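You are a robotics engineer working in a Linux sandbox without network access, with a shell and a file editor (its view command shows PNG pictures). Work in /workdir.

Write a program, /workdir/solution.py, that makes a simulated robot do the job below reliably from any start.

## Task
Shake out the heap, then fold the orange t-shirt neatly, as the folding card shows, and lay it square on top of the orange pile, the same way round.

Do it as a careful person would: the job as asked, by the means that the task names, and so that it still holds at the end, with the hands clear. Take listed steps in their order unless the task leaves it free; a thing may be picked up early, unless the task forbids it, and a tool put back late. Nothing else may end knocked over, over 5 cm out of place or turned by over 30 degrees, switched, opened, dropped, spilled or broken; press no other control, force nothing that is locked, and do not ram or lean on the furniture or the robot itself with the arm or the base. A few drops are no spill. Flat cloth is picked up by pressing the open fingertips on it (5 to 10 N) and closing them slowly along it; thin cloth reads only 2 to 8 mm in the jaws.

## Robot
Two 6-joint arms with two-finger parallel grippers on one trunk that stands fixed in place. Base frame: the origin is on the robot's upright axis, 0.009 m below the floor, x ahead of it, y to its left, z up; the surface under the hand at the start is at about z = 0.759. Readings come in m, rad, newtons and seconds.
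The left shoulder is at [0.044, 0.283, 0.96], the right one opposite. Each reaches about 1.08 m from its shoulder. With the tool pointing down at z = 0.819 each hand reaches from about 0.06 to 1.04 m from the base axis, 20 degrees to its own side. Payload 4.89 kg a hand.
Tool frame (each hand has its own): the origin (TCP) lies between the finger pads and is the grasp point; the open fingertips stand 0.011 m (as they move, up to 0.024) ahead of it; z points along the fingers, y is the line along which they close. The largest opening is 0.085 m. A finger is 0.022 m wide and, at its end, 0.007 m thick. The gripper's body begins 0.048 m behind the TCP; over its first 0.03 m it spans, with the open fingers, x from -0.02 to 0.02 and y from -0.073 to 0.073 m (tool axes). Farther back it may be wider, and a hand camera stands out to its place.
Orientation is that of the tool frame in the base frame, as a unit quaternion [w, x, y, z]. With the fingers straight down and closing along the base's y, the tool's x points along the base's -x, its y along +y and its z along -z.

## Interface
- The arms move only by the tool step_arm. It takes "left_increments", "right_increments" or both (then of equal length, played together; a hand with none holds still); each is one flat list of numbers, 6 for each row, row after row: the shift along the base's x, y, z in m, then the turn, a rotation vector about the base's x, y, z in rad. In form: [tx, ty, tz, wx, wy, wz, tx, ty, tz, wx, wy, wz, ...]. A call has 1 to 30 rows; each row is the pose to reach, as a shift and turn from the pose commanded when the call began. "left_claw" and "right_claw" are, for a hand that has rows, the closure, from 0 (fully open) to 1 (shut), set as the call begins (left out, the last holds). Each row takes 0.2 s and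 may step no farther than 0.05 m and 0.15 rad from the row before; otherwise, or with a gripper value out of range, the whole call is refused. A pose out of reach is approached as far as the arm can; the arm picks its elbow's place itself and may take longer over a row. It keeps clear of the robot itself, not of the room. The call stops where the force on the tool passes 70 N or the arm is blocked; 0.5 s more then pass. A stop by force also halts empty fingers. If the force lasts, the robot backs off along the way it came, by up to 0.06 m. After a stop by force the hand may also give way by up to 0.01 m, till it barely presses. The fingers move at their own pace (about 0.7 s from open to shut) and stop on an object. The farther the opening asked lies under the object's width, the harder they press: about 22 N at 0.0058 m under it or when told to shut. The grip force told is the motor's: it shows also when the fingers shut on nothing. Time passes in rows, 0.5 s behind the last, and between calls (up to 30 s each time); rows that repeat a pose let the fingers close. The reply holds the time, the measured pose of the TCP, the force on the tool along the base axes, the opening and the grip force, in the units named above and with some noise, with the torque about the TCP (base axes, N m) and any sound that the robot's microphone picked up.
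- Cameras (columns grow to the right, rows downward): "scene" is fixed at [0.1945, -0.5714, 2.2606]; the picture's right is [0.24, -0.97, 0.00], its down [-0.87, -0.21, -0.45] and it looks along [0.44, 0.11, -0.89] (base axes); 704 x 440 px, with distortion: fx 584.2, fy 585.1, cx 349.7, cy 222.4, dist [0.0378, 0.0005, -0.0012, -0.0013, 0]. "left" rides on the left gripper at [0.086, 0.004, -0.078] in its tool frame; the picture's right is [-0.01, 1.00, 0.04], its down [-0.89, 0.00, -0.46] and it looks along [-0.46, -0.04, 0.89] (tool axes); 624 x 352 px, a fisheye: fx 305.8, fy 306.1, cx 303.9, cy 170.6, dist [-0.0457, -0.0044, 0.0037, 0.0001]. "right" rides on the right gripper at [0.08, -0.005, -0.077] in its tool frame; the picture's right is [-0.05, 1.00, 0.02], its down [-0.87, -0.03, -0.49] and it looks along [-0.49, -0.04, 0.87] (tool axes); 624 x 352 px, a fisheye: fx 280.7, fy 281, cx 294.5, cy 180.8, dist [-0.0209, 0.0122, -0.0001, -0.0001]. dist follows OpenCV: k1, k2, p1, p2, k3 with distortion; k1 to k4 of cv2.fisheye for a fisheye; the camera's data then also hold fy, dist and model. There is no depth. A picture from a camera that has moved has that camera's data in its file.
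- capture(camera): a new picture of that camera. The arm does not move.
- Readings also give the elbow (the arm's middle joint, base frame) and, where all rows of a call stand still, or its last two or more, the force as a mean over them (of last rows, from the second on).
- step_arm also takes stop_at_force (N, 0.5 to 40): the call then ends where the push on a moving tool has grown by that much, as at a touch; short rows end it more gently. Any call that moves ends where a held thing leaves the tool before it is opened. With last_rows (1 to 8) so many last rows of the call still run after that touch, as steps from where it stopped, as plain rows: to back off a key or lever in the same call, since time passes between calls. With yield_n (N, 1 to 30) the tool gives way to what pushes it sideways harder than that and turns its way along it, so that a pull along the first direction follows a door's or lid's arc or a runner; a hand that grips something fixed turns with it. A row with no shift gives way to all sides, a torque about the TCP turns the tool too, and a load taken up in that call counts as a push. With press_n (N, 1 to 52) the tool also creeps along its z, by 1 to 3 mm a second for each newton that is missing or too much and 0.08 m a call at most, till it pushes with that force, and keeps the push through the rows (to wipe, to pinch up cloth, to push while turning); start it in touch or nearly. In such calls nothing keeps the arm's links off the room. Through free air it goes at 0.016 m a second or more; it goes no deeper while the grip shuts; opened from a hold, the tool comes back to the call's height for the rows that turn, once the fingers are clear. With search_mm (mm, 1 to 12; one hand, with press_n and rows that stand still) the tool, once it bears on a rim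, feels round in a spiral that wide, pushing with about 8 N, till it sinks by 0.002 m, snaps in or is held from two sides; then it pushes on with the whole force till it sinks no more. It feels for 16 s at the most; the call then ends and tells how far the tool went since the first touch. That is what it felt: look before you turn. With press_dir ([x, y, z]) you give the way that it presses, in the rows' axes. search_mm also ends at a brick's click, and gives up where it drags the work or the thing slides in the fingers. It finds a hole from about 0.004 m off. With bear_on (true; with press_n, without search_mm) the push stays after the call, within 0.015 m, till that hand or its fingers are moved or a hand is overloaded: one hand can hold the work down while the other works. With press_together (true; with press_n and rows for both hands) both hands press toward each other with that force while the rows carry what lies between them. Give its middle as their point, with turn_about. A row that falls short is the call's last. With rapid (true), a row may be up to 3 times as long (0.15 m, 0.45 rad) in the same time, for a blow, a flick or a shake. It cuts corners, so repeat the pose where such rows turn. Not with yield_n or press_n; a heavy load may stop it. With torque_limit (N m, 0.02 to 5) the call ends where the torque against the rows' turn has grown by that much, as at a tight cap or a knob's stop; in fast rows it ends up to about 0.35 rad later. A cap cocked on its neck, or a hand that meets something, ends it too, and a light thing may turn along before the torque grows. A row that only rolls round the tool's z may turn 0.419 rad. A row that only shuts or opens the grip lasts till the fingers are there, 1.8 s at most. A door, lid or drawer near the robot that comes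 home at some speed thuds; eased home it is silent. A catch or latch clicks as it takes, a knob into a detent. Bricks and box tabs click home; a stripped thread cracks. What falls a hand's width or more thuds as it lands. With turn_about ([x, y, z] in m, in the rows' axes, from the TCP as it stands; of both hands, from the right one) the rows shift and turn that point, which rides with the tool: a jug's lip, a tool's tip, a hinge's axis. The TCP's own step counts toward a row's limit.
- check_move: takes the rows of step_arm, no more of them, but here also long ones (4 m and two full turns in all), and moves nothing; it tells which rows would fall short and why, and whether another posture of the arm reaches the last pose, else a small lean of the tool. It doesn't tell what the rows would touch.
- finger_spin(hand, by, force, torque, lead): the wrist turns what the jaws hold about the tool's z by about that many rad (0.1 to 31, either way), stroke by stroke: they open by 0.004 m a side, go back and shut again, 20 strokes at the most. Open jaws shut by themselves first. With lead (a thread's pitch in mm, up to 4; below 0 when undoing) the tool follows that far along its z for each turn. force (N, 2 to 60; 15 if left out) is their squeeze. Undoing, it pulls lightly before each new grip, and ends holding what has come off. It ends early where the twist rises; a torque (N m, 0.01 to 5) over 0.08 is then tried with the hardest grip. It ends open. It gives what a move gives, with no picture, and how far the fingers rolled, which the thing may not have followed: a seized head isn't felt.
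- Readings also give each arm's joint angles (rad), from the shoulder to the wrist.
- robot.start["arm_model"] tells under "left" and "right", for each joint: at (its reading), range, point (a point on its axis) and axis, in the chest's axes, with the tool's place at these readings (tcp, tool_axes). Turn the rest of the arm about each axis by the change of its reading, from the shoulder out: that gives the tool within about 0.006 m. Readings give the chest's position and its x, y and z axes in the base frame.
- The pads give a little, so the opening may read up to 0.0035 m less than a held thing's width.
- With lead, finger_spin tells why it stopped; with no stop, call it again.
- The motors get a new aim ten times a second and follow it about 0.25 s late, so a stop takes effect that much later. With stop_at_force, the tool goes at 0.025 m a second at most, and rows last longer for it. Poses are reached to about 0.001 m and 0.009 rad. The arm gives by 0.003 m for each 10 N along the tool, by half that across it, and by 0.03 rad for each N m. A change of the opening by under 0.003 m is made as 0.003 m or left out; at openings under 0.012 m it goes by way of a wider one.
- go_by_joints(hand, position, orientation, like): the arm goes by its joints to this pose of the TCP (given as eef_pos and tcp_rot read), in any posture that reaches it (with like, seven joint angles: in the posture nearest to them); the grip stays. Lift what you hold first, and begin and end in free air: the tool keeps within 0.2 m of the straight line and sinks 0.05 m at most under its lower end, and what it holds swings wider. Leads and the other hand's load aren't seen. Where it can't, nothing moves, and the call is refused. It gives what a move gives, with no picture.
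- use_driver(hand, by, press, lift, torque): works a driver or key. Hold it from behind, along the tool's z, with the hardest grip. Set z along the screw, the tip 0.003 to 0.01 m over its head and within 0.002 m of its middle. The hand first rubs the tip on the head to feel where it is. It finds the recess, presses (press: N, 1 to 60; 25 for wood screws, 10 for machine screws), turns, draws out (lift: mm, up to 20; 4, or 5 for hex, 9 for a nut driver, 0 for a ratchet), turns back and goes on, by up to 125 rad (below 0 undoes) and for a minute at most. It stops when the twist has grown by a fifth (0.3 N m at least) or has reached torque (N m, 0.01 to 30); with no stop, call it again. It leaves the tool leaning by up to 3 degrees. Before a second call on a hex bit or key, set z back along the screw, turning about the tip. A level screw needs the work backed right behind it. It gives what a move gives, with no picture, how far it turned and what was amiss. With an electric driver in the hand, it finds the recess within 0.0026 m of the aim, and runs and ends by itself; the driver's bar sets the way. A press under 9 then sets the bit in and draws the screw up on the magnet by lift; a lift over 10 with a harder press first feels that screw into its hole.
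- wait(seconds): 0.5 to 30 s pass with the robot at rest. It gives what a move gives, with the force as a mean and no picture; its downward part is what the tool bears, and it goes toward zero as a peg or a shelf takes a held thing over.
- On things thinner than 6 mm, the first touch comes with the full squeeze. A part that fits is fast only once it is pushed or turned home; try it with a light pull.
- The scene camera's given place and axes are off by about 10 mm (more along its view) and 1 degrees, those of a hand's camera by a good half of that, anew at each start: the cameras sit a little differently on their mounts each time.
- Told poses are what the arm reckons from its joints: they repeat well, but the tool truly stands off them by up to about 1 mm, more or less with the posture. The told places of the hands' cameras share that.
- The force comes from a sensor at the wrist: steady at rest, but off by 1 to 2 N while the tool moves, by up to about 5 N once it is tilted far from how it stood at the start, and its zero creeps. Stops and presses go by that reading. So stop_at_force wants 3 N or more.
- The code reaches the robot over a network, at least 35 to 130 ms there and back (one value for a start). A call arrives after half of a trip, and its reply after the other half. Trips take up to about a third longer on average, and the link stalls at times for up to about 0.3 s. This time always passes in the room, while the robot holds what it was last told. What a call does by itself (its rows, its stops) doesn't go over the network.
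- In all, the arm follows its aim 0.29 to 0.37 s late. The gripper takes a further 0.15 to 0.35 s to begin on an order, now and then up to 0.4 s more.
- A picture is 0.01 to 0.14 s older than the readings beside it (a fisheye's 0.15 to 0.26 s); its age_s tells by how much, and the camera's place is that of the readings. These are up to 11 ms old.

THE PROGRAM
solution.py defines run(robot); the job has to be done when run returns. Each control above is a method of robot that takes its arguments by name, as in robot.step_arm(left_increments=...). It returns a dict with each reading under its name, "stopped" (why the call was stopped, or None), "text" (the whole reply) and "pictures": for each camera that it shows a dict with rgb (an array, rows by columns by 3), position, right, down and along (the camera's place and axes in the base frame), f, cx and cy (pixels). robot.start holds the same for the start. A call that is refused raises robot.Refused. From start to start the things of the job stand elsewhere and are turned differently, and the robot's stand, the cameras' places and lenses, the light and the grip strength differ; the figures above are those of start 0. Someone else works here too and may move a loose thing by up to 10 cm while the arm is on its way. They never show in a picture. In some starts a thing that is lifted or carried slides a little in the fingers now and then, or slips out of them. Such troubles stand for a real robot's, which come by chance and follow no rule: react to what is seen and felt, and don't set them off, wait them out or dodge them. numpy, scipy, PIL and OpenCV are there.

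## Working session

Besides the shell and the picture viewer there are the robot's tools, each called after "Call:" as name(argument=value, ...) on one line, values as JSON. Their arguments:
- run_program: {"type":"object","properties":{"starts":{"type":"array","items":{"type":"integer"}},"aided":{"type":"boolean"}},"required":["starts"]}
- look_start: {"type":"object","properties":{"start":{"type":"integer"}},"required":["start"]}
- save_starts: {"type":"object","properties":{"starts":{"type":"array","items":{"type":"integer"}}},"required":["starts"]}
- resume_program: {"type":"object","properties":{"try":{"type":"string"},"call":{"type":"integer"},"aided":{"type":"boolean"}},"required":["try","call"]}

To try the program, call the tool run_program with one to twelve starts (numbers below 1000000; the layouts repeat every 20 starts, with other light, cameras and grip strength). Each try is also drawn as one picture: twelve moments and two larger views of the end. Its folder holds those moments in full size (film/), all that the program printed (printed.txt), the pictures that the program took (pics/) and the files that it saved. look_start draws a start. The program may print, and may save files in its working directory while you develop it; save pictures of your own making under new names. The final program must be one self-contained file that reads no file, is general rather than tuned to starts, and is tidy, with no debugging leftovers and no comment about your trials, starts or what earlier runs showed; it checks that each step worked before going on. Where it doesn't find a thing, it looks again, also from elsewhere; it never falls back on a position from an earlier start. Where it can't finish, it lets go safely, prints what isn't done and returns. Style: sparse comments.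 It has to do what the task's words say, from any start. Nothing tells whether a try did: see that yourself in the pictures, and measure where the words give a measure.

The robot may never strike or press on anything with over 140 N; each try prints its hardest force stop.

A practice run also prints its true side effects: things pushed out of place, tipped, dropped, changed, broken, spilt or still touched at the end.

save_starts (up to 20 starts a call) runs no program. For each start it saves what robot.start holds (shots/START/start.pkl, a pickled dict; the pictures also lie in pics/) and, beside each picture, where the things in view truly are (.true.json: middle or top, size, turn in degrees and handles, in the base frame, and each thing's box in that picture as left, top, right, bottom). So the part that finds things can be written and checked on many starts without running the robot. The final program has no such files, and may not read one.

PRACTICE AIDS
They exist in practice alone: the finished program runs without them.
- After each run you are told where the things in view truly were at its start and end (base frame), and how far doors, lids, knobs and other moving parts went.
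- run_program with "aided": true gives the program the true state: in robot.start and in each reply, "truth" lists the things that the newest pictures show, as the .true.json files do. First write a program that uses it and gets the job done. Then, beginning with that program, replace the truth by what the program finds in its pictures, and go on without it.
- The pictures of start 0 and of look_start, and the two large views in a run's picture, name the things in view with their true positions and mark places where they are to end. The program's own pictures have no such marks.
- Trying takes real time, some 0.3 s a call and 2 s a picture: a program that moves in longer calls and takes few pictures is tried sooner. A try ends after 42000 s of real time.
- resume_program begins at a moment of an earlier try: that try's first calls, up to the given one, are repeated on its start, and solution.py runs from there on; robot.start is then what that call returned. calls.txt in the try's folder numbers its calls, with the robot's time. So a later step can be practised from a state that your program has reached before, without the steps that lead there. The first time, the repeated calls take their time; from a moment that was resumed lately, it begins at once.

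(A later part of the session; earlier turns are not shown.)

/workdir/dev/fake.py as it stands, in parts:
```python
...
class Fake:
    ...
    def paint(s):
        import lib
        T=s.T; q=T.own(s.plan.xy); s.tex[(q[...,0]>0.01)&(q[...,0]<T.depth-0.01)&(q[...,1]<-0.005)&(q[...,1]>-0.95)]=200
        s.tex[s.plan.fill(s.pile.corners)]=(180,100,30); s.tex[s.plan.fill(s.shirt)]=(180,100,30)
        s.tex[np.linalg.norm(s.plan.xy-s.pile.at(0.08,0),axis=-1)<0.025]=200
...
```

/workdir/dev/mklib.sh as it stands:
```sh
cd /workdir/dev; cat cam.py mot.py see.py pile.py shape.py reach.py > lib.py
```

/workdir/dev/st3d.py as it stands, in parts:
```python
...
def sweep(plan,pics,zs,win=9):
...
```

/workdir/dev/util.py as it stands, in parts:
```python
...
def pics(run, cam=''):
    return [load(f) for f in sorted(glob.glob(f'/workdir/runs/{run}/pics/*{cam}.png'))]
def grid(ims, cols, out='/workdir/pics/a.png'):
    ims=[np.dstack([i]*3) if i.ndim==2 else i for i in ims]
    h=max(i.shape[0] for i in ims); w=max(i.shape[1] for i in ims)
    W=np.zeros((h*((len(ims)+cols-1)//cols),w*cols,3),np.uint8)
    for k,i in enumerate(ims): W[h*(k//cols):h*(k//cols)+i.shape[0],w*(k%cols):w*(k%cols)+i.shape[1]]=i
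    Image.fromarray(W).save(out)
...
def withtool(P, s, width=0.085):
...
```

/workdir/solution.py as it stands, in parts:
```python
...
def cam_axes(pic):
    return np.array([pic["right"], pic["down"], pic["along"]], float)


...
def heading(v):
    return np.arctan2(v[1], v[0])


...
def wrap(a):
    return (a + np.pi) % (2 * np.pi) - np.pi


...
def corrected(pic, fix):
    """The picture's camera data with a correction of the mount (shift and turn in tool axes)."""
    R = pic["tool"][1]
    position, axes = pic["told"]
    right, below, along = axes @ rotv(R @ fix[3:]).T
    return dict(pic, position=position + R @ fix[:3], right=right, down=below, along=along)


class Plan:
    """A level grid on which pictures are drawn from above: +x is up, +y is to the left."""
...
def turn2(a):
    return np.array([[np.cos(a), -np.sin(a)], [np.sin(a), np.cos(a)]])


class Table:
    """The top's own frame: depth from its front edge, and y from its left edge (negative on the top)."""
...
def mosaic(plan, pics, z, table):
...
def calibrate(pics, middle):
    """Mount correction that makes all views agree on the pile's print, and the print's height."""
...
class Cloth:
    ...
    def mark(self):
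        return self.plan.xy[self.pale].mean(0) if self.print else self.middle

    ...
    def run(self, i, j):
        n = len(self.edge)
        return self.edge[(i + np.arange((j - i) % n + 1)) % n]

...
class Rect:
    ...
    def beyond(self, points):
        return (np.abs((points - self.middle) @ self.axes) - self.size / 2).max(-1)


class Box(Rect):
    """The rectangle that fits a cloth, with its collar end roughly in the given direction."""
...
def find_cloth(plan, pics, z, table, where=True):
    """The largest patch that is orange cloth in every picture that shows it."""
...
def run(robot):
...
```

```bash
cd /workdir; cmp solution.py dev/tidy_026.txt && echo same; ls runs/026_start120 runs/026_start120/film; ls runs/026_start120/pics | tail -24; cat runs/026_start120/printed.txt; tail -5 runs/026_start120/calls.txt; cat dev/st3d.py; cat dev/piles.py
```

```text
same
runs/026_start120:
calls.txt
film
film.png
pics
printed.txt
solution.py

runs/026_start120/film:
00_0s.png
01_23s.png
02_42s.png
03_71s.png
04_94s.png
05_125s.png
06_147s.png
07_191s.png
08_230s.png
09_293s.png
10_350s.png
11_429s.png
242_right.json
242_right.png
248_right.json
248_right.png
250_right.json
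250_right.png
252_right.json
252_right.png
254_right.json
254_right.png
256_right.json
256_right.png
258_right.json
258_right.png
263_right.json
263_right.png
265_right.json
265_right.png
267_right.json
267_right.png
269_right.json
269_right.png
271_right.json
271_right.png
Done: the t-shirt lies folded on the orange pile.
230 421.8 s step_arm
231 421.9 s capture
232 424.2 s step_arm
233 424.3 s capture
234 428.6 s step_arm
"""st3d.py files... : height maps by plane sweep"""
import sys
from util import *
from lib import *
def sweep(plan,pics,zs,win=9):
    cost=[]
    G=[]
    for p in pics:
        g=np.log(p['rgb'].astype(np.float32).sum(-1)+10); g=cv2.GaussianBlur(g,(0,0),0.7)-cv2.GaussianBlur(g,(0,0),2.5)
        g=g/np.sqrt(cv2.GaussianBlur(g*g,(0,0),4)+1e-6); G.append(g)
    for z in zs:
        I=[];M=[]
        for p,g in zip(pics,G):
            uv=project(p,np.dstack([plan.xy,np.full(plan.shape,z)])).astype(np.float32)
            m=cv2.remap(usable(p),uv[...,0],uv[...,1],cv2.INTER_LINEAR)>2
            I.append(cv2.remap(g,uv[...,0],uv[...,1],cv2.INTER_LINEAR)*m); M.append(m)
        I=np.array(I); n=np.sum(M,0)
        c=(I.sum(0)**2-(I**2).sum(0))/np.maximum(n*(n-1),1)
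        cost.append(cv2.GaussianBlur(c,(0,0),0.005/plan.res))
    cost=ndimage.gaussian_filter1d(np.array(cost),0.7,axis=0)
    return zs[cost.argmax(0)],cost.max(0)
def render(f,px=300):
    V=pickle.load(open(f,'rb')); S,T=survey(f.split('/')[-2]); placed='placed' in f
    c=S['pile'][:2] if placed else np.array(V['truth']['corners'])[:,:2].mean(0)
    r=0.25 if 'strip' in f else 0.16; c=V.get('mid',c); plan=Plan(c-r,c+r,2*r/px); z0=T.z+(0.038 if placed else 0)
    Z,Q=sweep(plan,V['pics'],np.arange(T.z-0.002,z0+0.07,0.002))
    rgb,w=plan.draw(V["pics"][0],z0+0.008); rgb=np.clip(rgb*1.2,0,255).astype(np.uint8)
    hm=cv2.applyColorMap(np.clip((Z-z0)/0.05*255,0,255).astype(np.uint8),cv2.COLORMAP_TURBO)[...,::-1].copy(); hm[Q<0.17]=0
    for i in range(px//12,px,px//8):
        for j in range(px//12,px,px//8):
            if Q[i,j]>0.17: cv2.putText(hm,'%d'%round(1000*(Z[i,j]-z0)),(j-7,i+4),0,0.36,(0,0,0),1)
    cv2.putText(rgb,f.split('/')[-2]+' '+f.split('/')[-1][:-4],(3,12),0,0.38,(0,0,255),1)
    return rgb,hm
if __name__=='__main__':
    grid([im for f in sys.argv[1:] for im in render(f)],6)
from util import *; from lib import *
def piles():
    out={}
    for k in range(20):
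        found=[]
        for f in glob.glob(f'/workdir/shots/{k}/**/*.true.json',recursive=True):
            d=json.load(open(f)); d=d if isinstance(d,list) else next(v for v in d.values() if isinstance(v,list))
            found+=[t for t in d if t['name']=='folded orange t-shirt' and 'corners' in t]
        if found:
            c=np.array(found[0]['corners'])[:,:2]; m=np.array(found[0]['centre'][:2])
        elif os.path.exists(f'/workdir/runs/005_start{k}'):
            run=f'005_start{k}' if os.path.exists(f'/workdir/runs/005_start{k}') else f'004_start{k}'
            P=[p for p in withtool(pics(run)[3:],k) if p['camera']!='scene']; T=Table(P,0.75); plan = Plan((0.15, -1.1), (1.15, 0.6), 0.004)
            colour, seen = mosaic(plan, P, T.z + 0.03, T)
            b=max(orange_blobs(plan, colour, seen & (T.inside(plan.xy) > 0.01)), key=lambda b: b["print"]); m=b['middle']
            c=cv2.boxPoints(cv2.minAreaRect(plan.outline(b['mask']).astype(np.float32)))
        else: continue
        e=[c[(i+1)%4]-c[i] for i in range(4)]
        a=e[0]-e[2]; b2=e[1]-e[3]; u=unit(a if np.linalg.norm(a)>np.linalg.norm(b2) else b2); u*=np.sign(u[0])
        out[k]=m,u
    return out
if __name__=='__main__':
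    np.set_printoptions(precision=2,suppress=True,linewidth=200); b=np.array([0.06,0.42]); PP=piles(); pickle.dump(PP,open('piles.pkl','wb'))
    for k,(m,u) in PP.items():
        v=left_of(u); pts={'footL':m-0.1*u+0.065*v,'collarL':m+0.1*u+0.065*v,'mid':m}
        print(k,m,'ang %.0f'%np.degrees(heading(u)),'az %.0f'%np.degrees(heading(m-b)),*['%s %.2f'%(n,np.linalg.norm(p-b)) for n,p in pts.items()],'R foot %.2f'%np.linalg.norm(m-0.1*u-[0.06,-0.42]))
```

View /workdir/runs/026_start120/film.png

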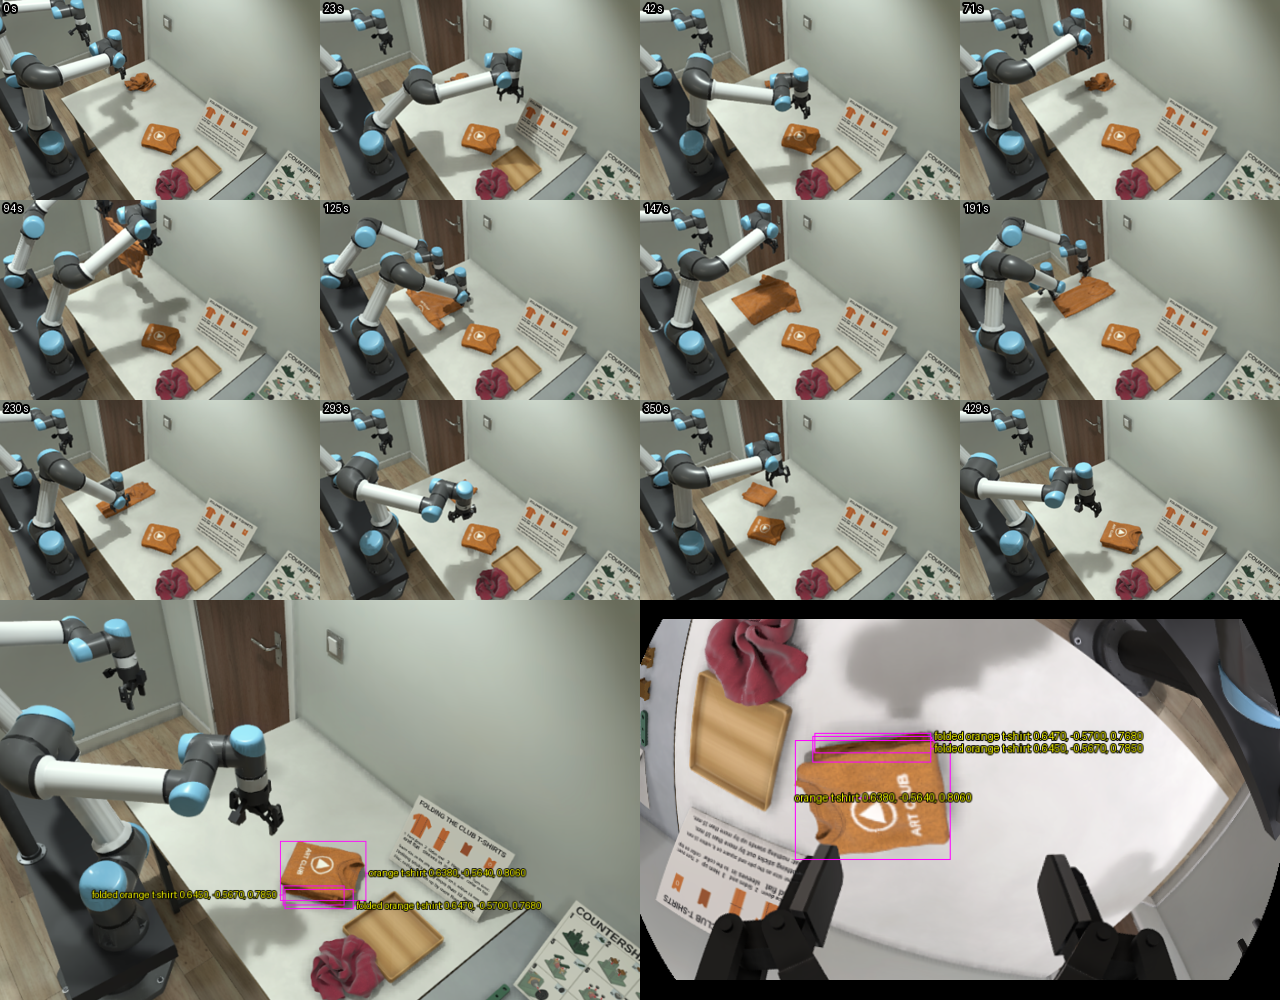

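```bash
cd /workdir/dev && sh mklib.sh && cat > ev.py <<'E'
"""ev.py runs : pile at the start against the stack at the end, from the pictures that the tidy program took"""
import sys
from st3d import *
from multiprocessing import Pool
class Rp(Plan):
    def __init__(s,c,a,r,res):
        super().__init__((-r,-r),(r,r),res); s.c,s.A=c,turn2(a); s.xy=s.xy@s.A.T+c
    def pixel(s,xy): return super().pixel((np.asarray(xy)-s.c)@s.A)
def one(run):
    k=int(run.split('start')[1]); P=withtool(pics(run)[3:],k%20)
    for p in P: p['told']=p['position'],cam_axes(p)
    z=np.median([p['position'][2] for p in P[-3:]])-0.42; T=Table(P[:4],z)
    lev=[abs(p['position'][2]-z-0.42)<0.012 and p['along'][2]<-0.93 for p in P]
    i=next(i for i in range(4,len(P)) if P[i]['position'][2]>z+0.5 and abs(P[i+1]['position'][2]-z-0.35)<0.03)
    def box(Q,c,a,top):
        plan=Plan(c-0.27,c+0.27,0.0015)
        return Box(find_cloth(plan,Q,z+0.015,T),a,find_cloth(plan,Q[1:2],z+top,T))
    def group(Q):
        pos=[q['position'][:2] for q in Q]
        j=max(j for j in range(1,len(Q)-1) if np.linalg.norm(pos[j]-(pos[j-1]+pos[j+1])/2)<0.03 and np.linalg.norm(pos[j]-pos[j-1])>0.08)
        return Q[j-1:j+4]
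    G=group(P[4:i]); b=box(G,G[1]['position'][:2],0,0.037)
    fix,top=calibrate(P[i:i+7],np.r_[b.face.middle,z+0.037]); top-=z
    P=[corrected(p,fix) if p['camera']=='right' else p for p in P]
    G=[p for p in P[i+7:i+12] if np.linalg.norm(p['position'][:2]-b.middle)<0.2]
    a=box(G,b.middle,heading(b.face.middle-b.face.mark()),top)
    G=group(P[-5:]); e=box(G,G[1]['position'][:2],a.angle,top+0.022)
    own=lambda B:(B.cloth.edge-B.middle)@B.axes
    ext=lambda B:np.ptp((B.cloth.core-B.middle)@B.axes,axis=0)
    mm=lambda v:np.round(1000*np.array(v)).astype(int).tolist()
    R=Rp(e.middle,e.angle,0.15,0.001); Z,Q=sweep(R,G,np.arange(z+0.02,z+0.1,0.002))
    core=(e.beyond(R.xy)<-0.012)&(Q>0.15); h=Z[core]-z-top
    txt=f'{run} pile {mm(a.size)} stack {mm(e.size)} extent grew {mm(ext(e)-ext(a))} moved {mm(np.linalg.norm(e.middle-a.middle))} turned {np.degrees(wrap(e.angle-a.angle)):.0f} print off {mm((e.face.mark()-e.middle)@e.axes-(a.face.mark()-a.middle)@a.axes)} top 5/50/98% {mm(np.percentile(h,(5,50,98))) if len(h) else None}'
    return txt,paint(R,mosaic(R,G[1:2],z+top+0.022,T)[0],[own(a)@e.axes.T+e.middle,e.cloth.edge],text=run),cv2.imread(sorted(glob.glob(f'/workdir/runs/{run}/film/*.png'))[-1])[...,::-1]
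if __name__=='__main__':
    with Pool(2) as p: R=p.map(one,sys.argv[1:])
    for r in R: print(r[0])
    grid([r[1] for r in R],6); grid([r[2] for r in R],3,'/workdir/pics/b.png')
E
python3 ev.py $(cd ../runs; ls -d 026_*); cmp ../solution.py tidy_026.txt && echo same
```

```text
026_start120 pile [212, 176] stack [224, 178] extent grew [10, 5] moved 4 turned 1 print off [1, 6] top 5/50/98% [20, 28, 34]
026_start121 pile [212, 175] stack [225, 172] extent grew [11, -2] moved 6 turned -1 print off [-4, 5] top 5/50/98% [21, 29, 39]
026_start122 pile [210, 174] stack [216, 176] extent grew [2, 13] moved 10 turned 3 print off [0, 3] top 5/50/98% [21, 29, 57]
026_start123 pile [214, 175] stack [223, 176] extent grew [8, 8] moved 11 turned -1 print off [1, 10] top 5/50/98% [24, 30, 40]
026_start124 pile [211, 175] stack [220, 170] extent grew [9, 4] moved 9 turned -2 print off [-12, -3] top 5/50/98% [17, 31, 61]
026_start125 pile [212, 177] stack [223, 175] extent grew [12, 3] moved 5 turned -1 print off [-2, 6] top 5/50/98% [15, 23, 35]
026_start126 pile [212, 175] stack [226, 174] extent grew [15, -2] moved 1 turned -1 print off [-6, 13] top 5/50/98% [22, 30, 38]
026_start127 pile [214, 174] stack [229, 176] extent grew [12, 3] moved 3 turned -2 print off [7, 6] top 5/50/98% [24, 30, 34]
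026_start128 pile [212, 176] stack [219, 173] extent grew [5, 4] moved 13 turned 2 print off [2, 2] top 5/50/98% [18, 28, 38]
026_start129 pile [211, 175] stack [225, 176] extent grew [12, 3] moved 3 turned 2 print off [2, 8] top 5/50/98% [18, 30, 40]
026_start130 pile [213, 176] stack [227, 170] extent grew [12, -3] moved 10 turned -4 print off [6, 10] top 5/50/98% [21, 27, 37]
026_start131 pile [211, 176] stack [218, 170] extent grew [5, 0] moved 9 turned -1 print off [-7, 12] top 5/50/98% [23, 29, 37]
same
```

View /workdir/pics/a.png

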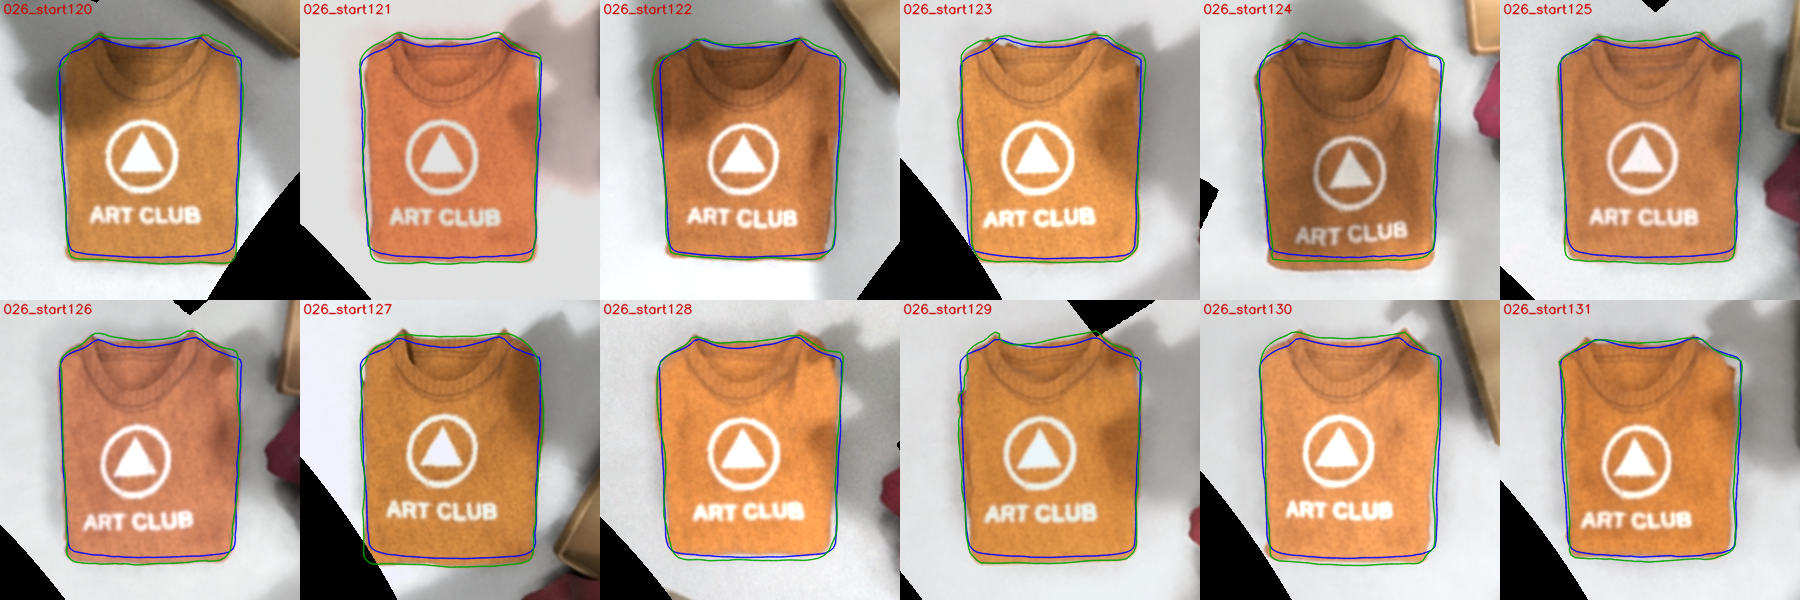

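View /workdir/runs/026_start124/film.png

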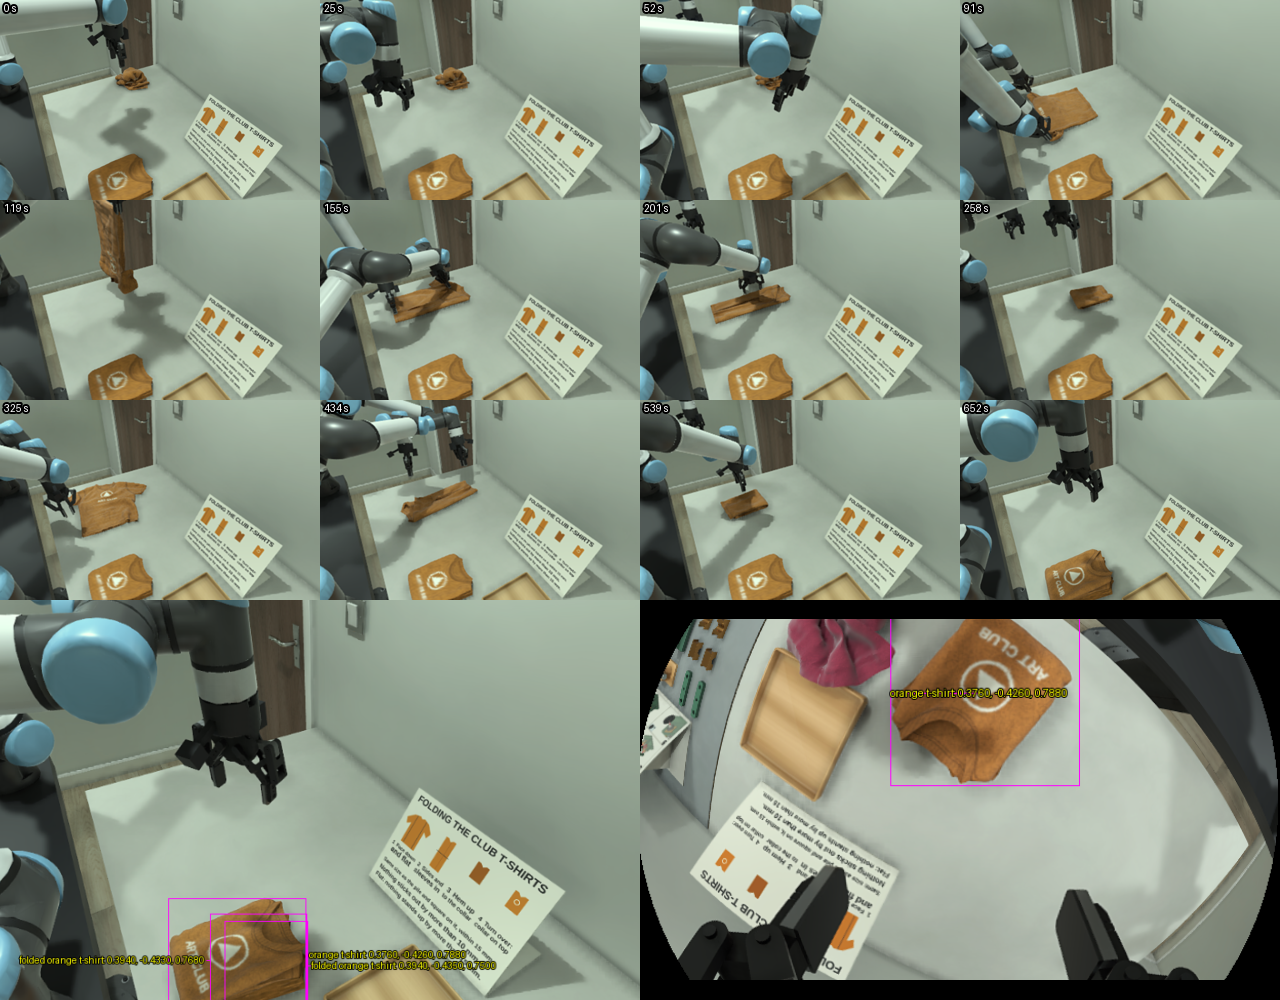

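View /workdir/runs/026_start122/film.png

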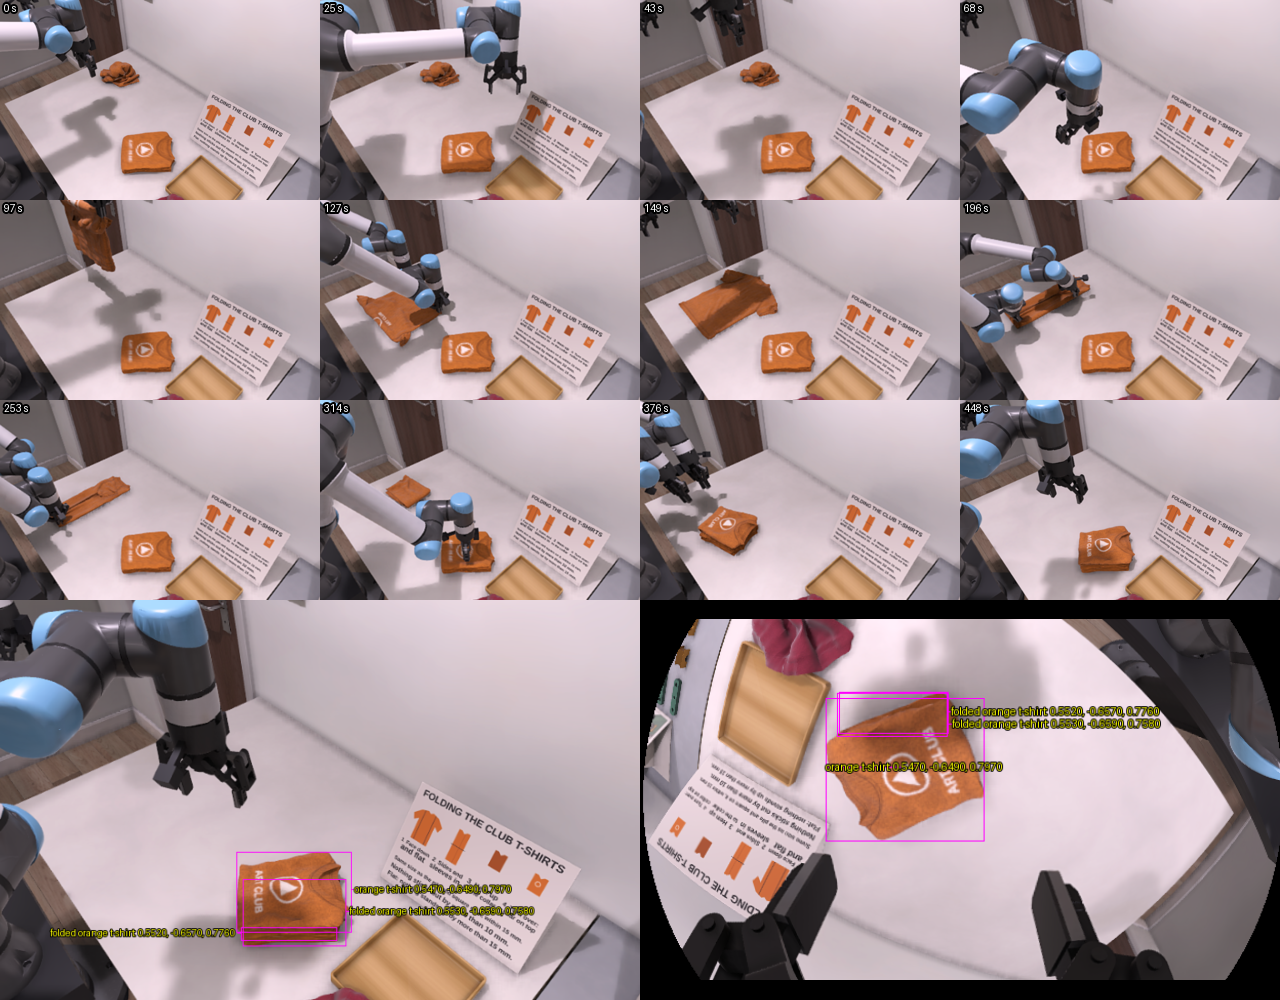

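```bash
cd /workdir/dev && awk '$2>225 && $2<310' ../runs/026_start124/calls.txt | tr '\n' ';'; cat > ev2.py <<'E'
"""ev2.py run : every box measurement of a tidy run"""
import sys
from ev import *
run=sys.argv[1]; k=int(run.split('start')[1]); P=withtool(pics(run)[3:],k%20)
z=np.median([p['position'][2] for p in P[-3:]])-0.42; T=Table(P[:4],z)
lev=[abs(p['position'][2]-z-0.42)<0.012 and p['along'][2]<-0.93 for p in P]; pos=[p['position'][:2] for p in P]
ims=[]; hs=[]
for j in range(5,len(P)-1):
    if all(lev[j-1:j+2]) and np.linalg.norm(pos[j]-(pos[j-1]+pos[j+1])/2)<0.01 and np.linalg.norm(pos[j]-pos[j-1])>0.08:
        G=[p for p,l in zip(P[j-1:j+4],lev[j-1:j+4]) if l and np.linalg.norm(p['position'][:2]-pos[j])<0.16]
        plan=Plan(pos[j]-0.17,pos[j]+0.17,0.0015); f=find_cloth(plan,G[1:2],z+0.03,T); pile=f.print>0.001
        b=Box(find_cloth(plan,G,z+(0.015 if pile else 0.003),T),heading(f.middle-f.mark()) if pile else 0)
        print(G[1]['name'][-13:],len(G),'pile' if pile else 'packet',b.middle.round(3),round(b.angle,2),b.size.round(3),round(b.excess,3),round(b.fill,3))
        R=Rp(b.middle,b.angle,0.15,0.00125); ims.append(paint(R,mosaic(R,G[1:2],z+(0.05 if pile else 0.02),T)[0],[b.cloth.edge,b.corners],text=G[1]['name'][-13:-10]))
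        Z,Q=sweep(R,G,np.arange(z,z+0.1,0.002)); hm=cv2.applyColorMap(np.clip((Z-z)/0.1*255,0,255).astype(np.uint8),cv2.COLORMAP_TURBO)[...,::-1].copy(); hm[Q<0.15]=0; hs.append(hm)
grid([np.vstack(x) for x in zip(ims,hs)],7)
E
echo; python3 ev2.py 026_start122; cp ../pics/a.png ../pics/c.png; python3 ev2.py 026_start124
```

```text
120 227.5 s step_arm;121 227.5 s capture;122 231.3 s step_arm;123 231.4 s capture;124 231.4 s capture;125 234.0 s step_arm;126 235.5 s step_arm;127 237.2 s step_arm;128 243.3 s step_arm;129 246.3 s step_arm;130 250.6 s step_arm;131 250.6 s capture;132 251.9 s step_arm;133 252.0 s capture;134 253.3 s step_arm;135 253.3 s capture;136 254.8 s step_arm;137 257.9 s step_arm;138 257.9 s capture;139 259.9 s step_arm;140 259.9 s capture;141 263.5 s step_arm;142 263.5 s capture;143 263.6 s capture;144 265.3 s step_arm;145 266.8 s step_arm;146 272.5 s step_arm;147 275.9 s step_arm;148 278.1 s step_arm;149 279.0 s step_arm;150 281.1 s step_arm;151 286.5 s step_arm;152 289.4 s step_arm;153 291.9 s step_arm;154 292.0 s capture;155 293.9 s step_arm;156 293.9 s capture;157 297.8 s step_arm;158 297.8 s capture;159 297.9 s capture;160 299.6 s step_arm;161 301.1 s step_arm;162 306.8 s step_arm;
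017_right.png 5 pile [ 0.551 -0.667] -0.66 [0.212 0.174] 0.006 0.994
029_right.png 5 pile [ 0.551 -0.666] -0.66 [0.207 0.173] 0.006 0.995
058_right.png 5 pile [ 0.551 -0.666] -0.66 [0.207 0.174] 0.006 0.991
174_right.png 5 packet [ 0.666 -0.197] 0.05 [0.206 0.162] 0.006 1.005
185_right.png 5 pile [ 0.551 -0.666] -0.66 [0.209 0.173] 0.006 0.995
209_right.png 5 packet [ 0.57 -0.14] 0.13 [0.157 0.209] 0.006 1.007
220_right.png 5 pile [ 0.438 -0.399] -1.22 [0.208 0.169] 0.006 0.994
248_right.png 5 pile [ 0.438 -0.397] -1.18 [0.22  0.173] 0.008 1.011
262_right.png 5 pile [ 0.484 -0.543] -0.87 [0.214 0.178] 0.009 1.002
277_right.png 5 pile [ 0.55  -0.655] -0.62 [0.212 0.177] 0.009 1.003
016_right.png 5 pile [ 0.381 -0.441] -0.11 [0.213 0.175] 0.006 0.993
045_right.png 5 pile [ 0.38 -0.44] -0.11 [0.211 0.175] 0.007 0.999
287_right.png 5 packet [0.478 0.035] 0.13 [0.216 0.161] 0.003 1.0
298_right.png 5 pile [ 0.38  -0.441] -0.11 [0.212 0.176] 0.008 1.0
321_right.png 5 packet [0.502 0.051] 0.01 [0.214 0.162] 0.002 0.996
331_right.png 5 pile [ 0.449 -0.284] -0.7 [0.21  0.172] 0.005 0.99
358_right.png 5 pile [ 0.448 -0.279] -0.67 [0.22  0.173] 0.009 0.995
373_right.png 5 pile [ 0.383 -0.432] -0.14 [0.222 0.17 ] 0.009 1.009
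```

View /workdir/pics/a.png

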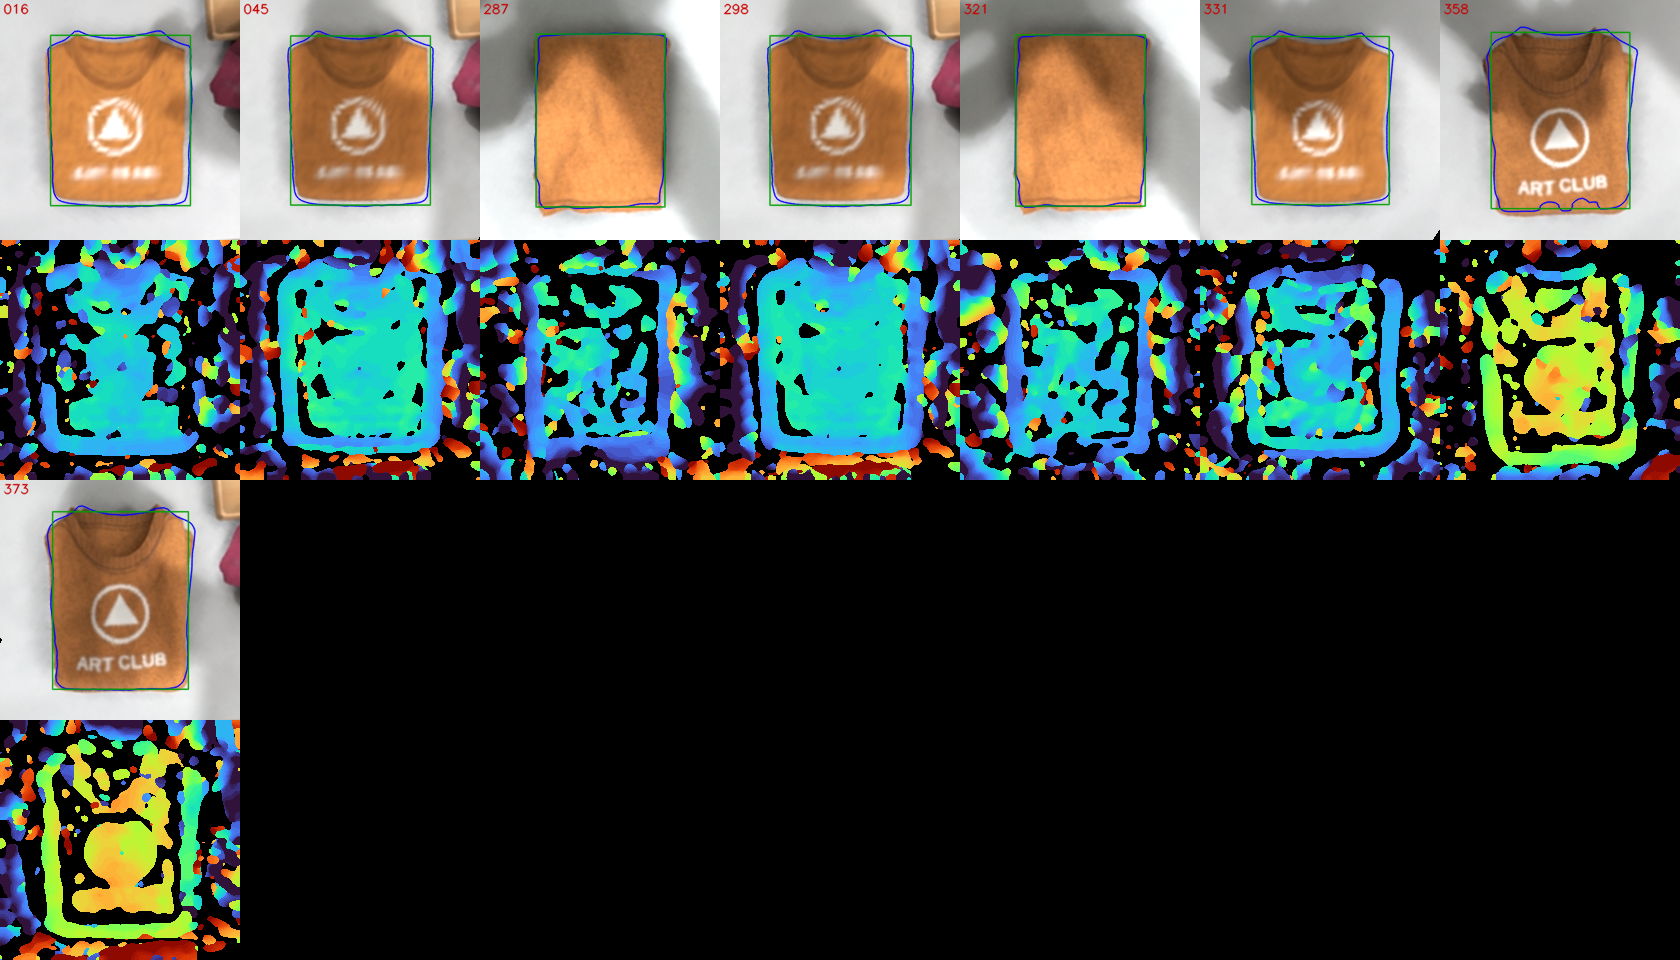

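View /workdir/pics/c.png

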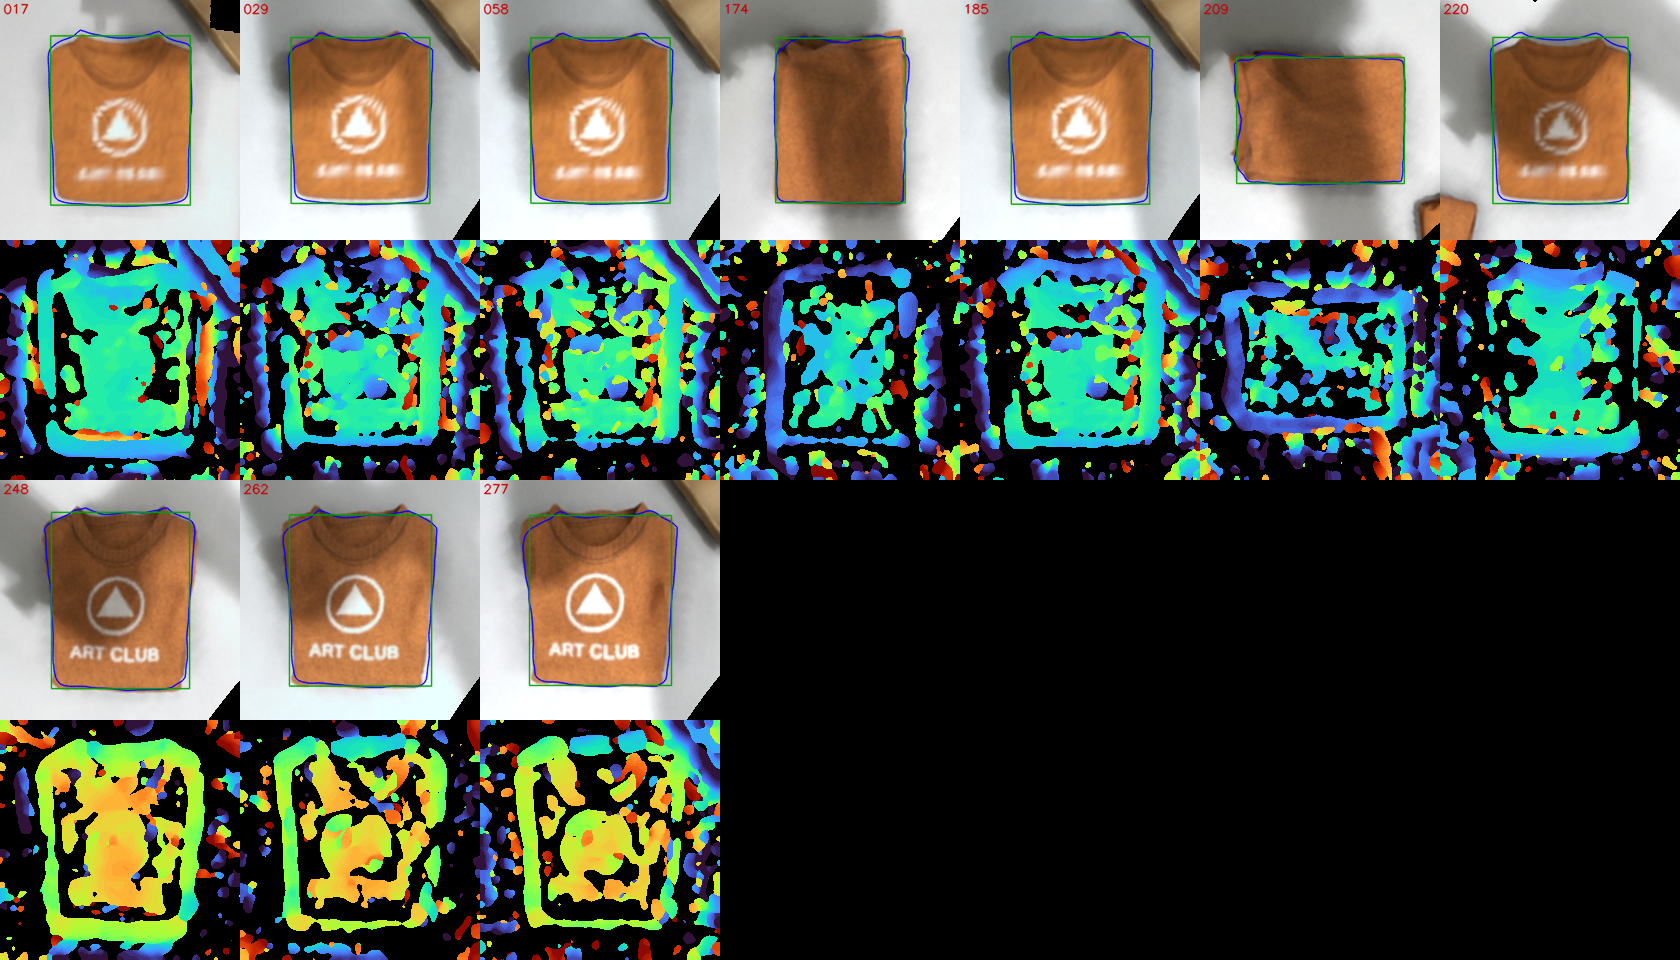

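```bash
cd /workdir/dev && ls ../runs/026_start124/pics/*.png | sed 's/.*\///' | awk -F_ '$1>120 && $1<175' | tr '\n' ' '; cat > ev3.py <<'E'
import sys
from ev import *
run=sys.argv[1]; k=int(run.split('start')[1]); P=withtool(pics(run)[3:],k%20)
for p in P: p['told']=p['position'],cam_axes(p)
z=np.median([p['position'][2] for p in P[-3:]])-0.42; T=Table(P[:4],z)
for p in P:
    n=int(p['name'].split('/')[-1][:3])
    if int(sys.argv[2])<=n<=int(sys.argv[3]): print(n,p['camera'],(p['position']-[0,0,z]).round(3),p['along'].round(2))
grid([p['rgb'] for p in P if int(sys.argv[2])<=int(p['name'].split('/')[-1][:3])<=int(sys.argv[3])],3)
E
echo; python3 ev3.py 026_start124 135 165
```

```text
122_left.png 123_right.png 132_right.png 134_right.png 136_right.png 145_right.png 148_right.png 150_left.png 151_right.png 159_right.png 161_right.png 163_right.png 167_right.png 169_right.png 171_left.png 172_right.png 
136 right [0.394 0.216 0.218] [-0.06 -0.36 -0.93]
145 right [ 0.387 -0.066  0.494] [ 0.28  0.23 -0.93]
148 right [0.555 0.098 0.491] [ 0.31  0.27 -0.91]
150 left [0.348 0.21  0.245] [-0.06 -0.54 -0.84]
151 right [ 0.328 -0.059  0.244] [ 0.07  0.43 -0.9 ]
159 right [ 0.539 -0.032  0.42 ] [ 0.04 -0.1  -0.99]
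161 right [0.652 0.047 0.42 ] [ 0.03 -0.1  -0.99]
163 right [0.746 0.113 0.419] [ 0.19  0.01 -0.98]
```

View /workdir/pics/a.png

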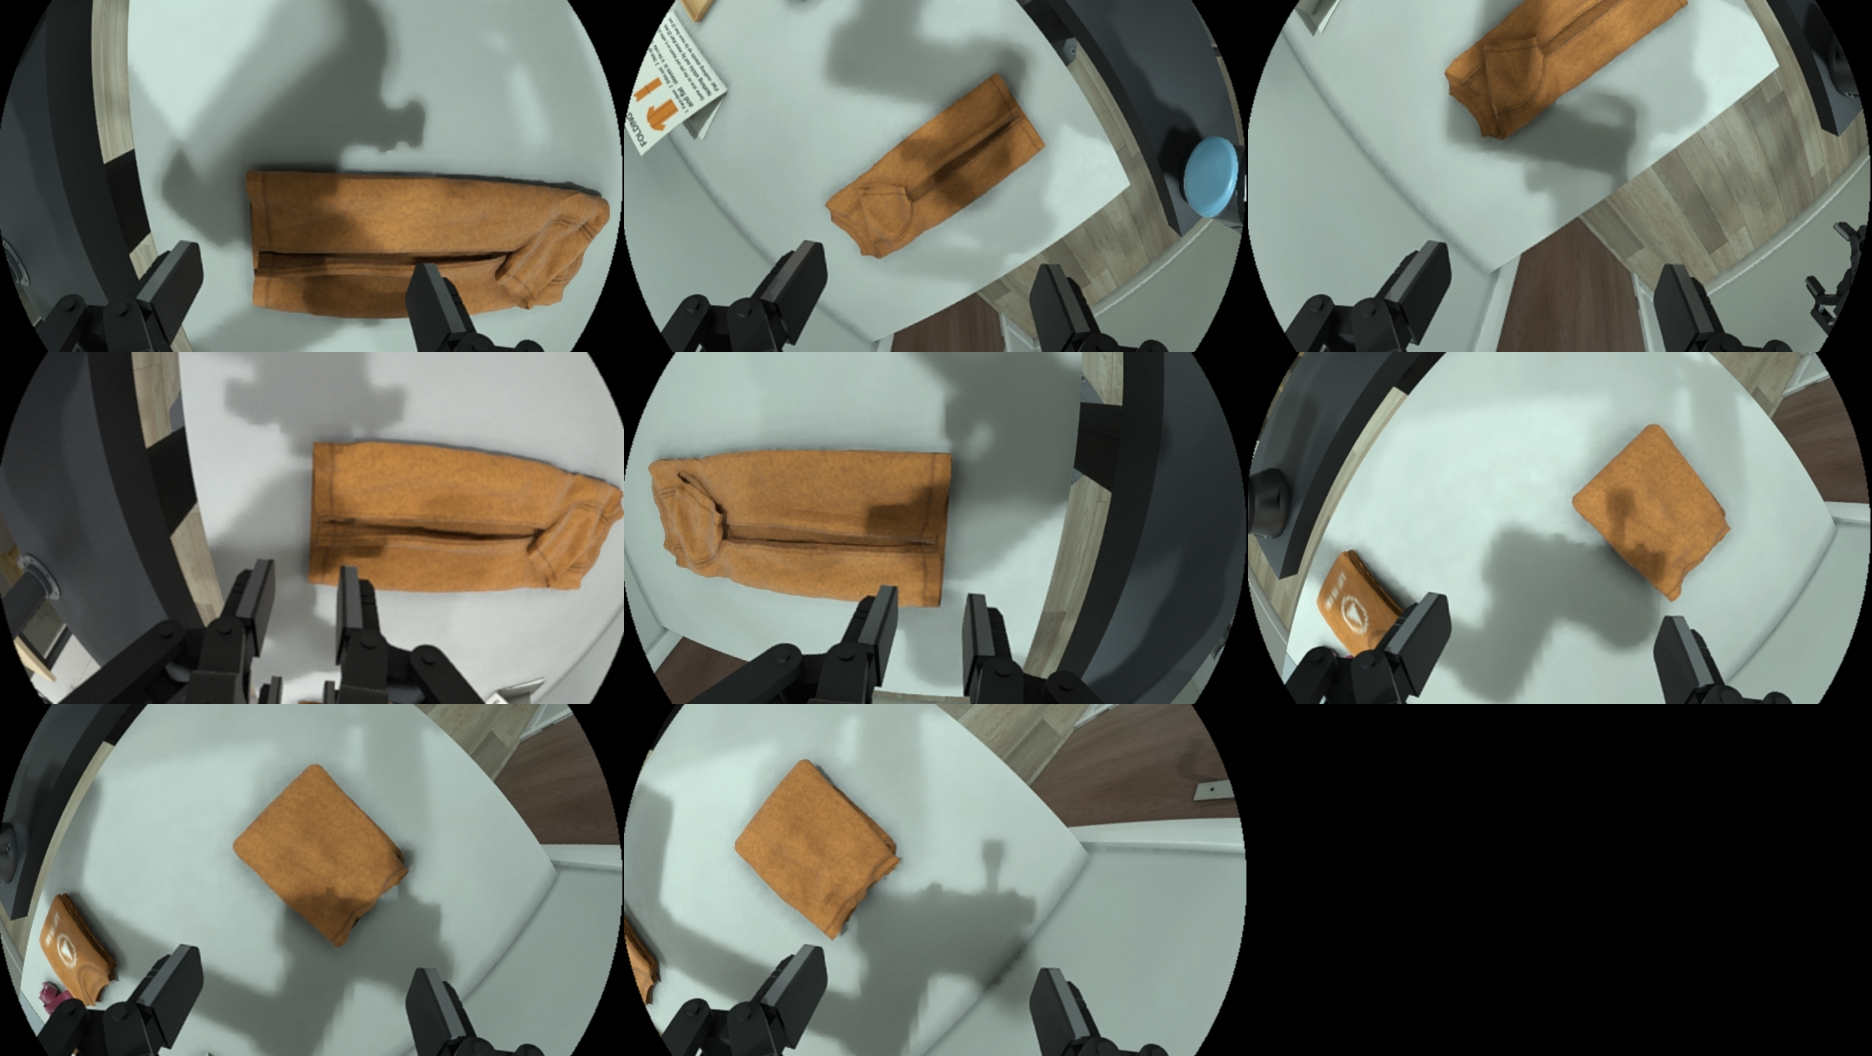

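```bash
cd /workdir/dev && cat > ev4.py <<'E'
from ev import *
run='026_start124'; P=withtool(pics(run)[3:],4)
for p in P: p['told']=p['position'],cam_axes(p)
z=np.median([p['position'][2] for p in P[-3:]])-0.42; T=Table(P[:4],z)
i=next(i for i in range(4,len(P)) if P[i]['position'][2]>z+0.5 and abs(P[i+1]['position'][2]-z-0.35)<0.03)
fix,top=calibrate(P[i:i+7],np.r_[0.381,-0.441,z+0.037]); P=[corrected(p,fix) for p in P]
num=lambda p:int(p['name'].split('/')[-1][:3])
for ns in ((145,148),(159,161,163)):
    G=[p for p in P if num(p) in ns]; c=np.array([0.58,0.05]); plan=Plan(c-0.3,c+0.3,0.0015)
    b=Box(find_cloth(plan,G,z+0.003,T),0); print(ns,b.size.round(3),round(b.excess,3),round(b.fill,3))
R=Rp(b.middle,b.angle,0.15,0.0007); grid([paint(R,mosaic(R,[g],z+0.02,T)[0],[b.cloth.edge,b.corners]) for g in G],3)
E
python3 ev4.py
```

```text
(145, 148) [0.432 0.167] 0.007 1.001
(159, 161, 163) [0.21  0.176] 0.006 1.007
```

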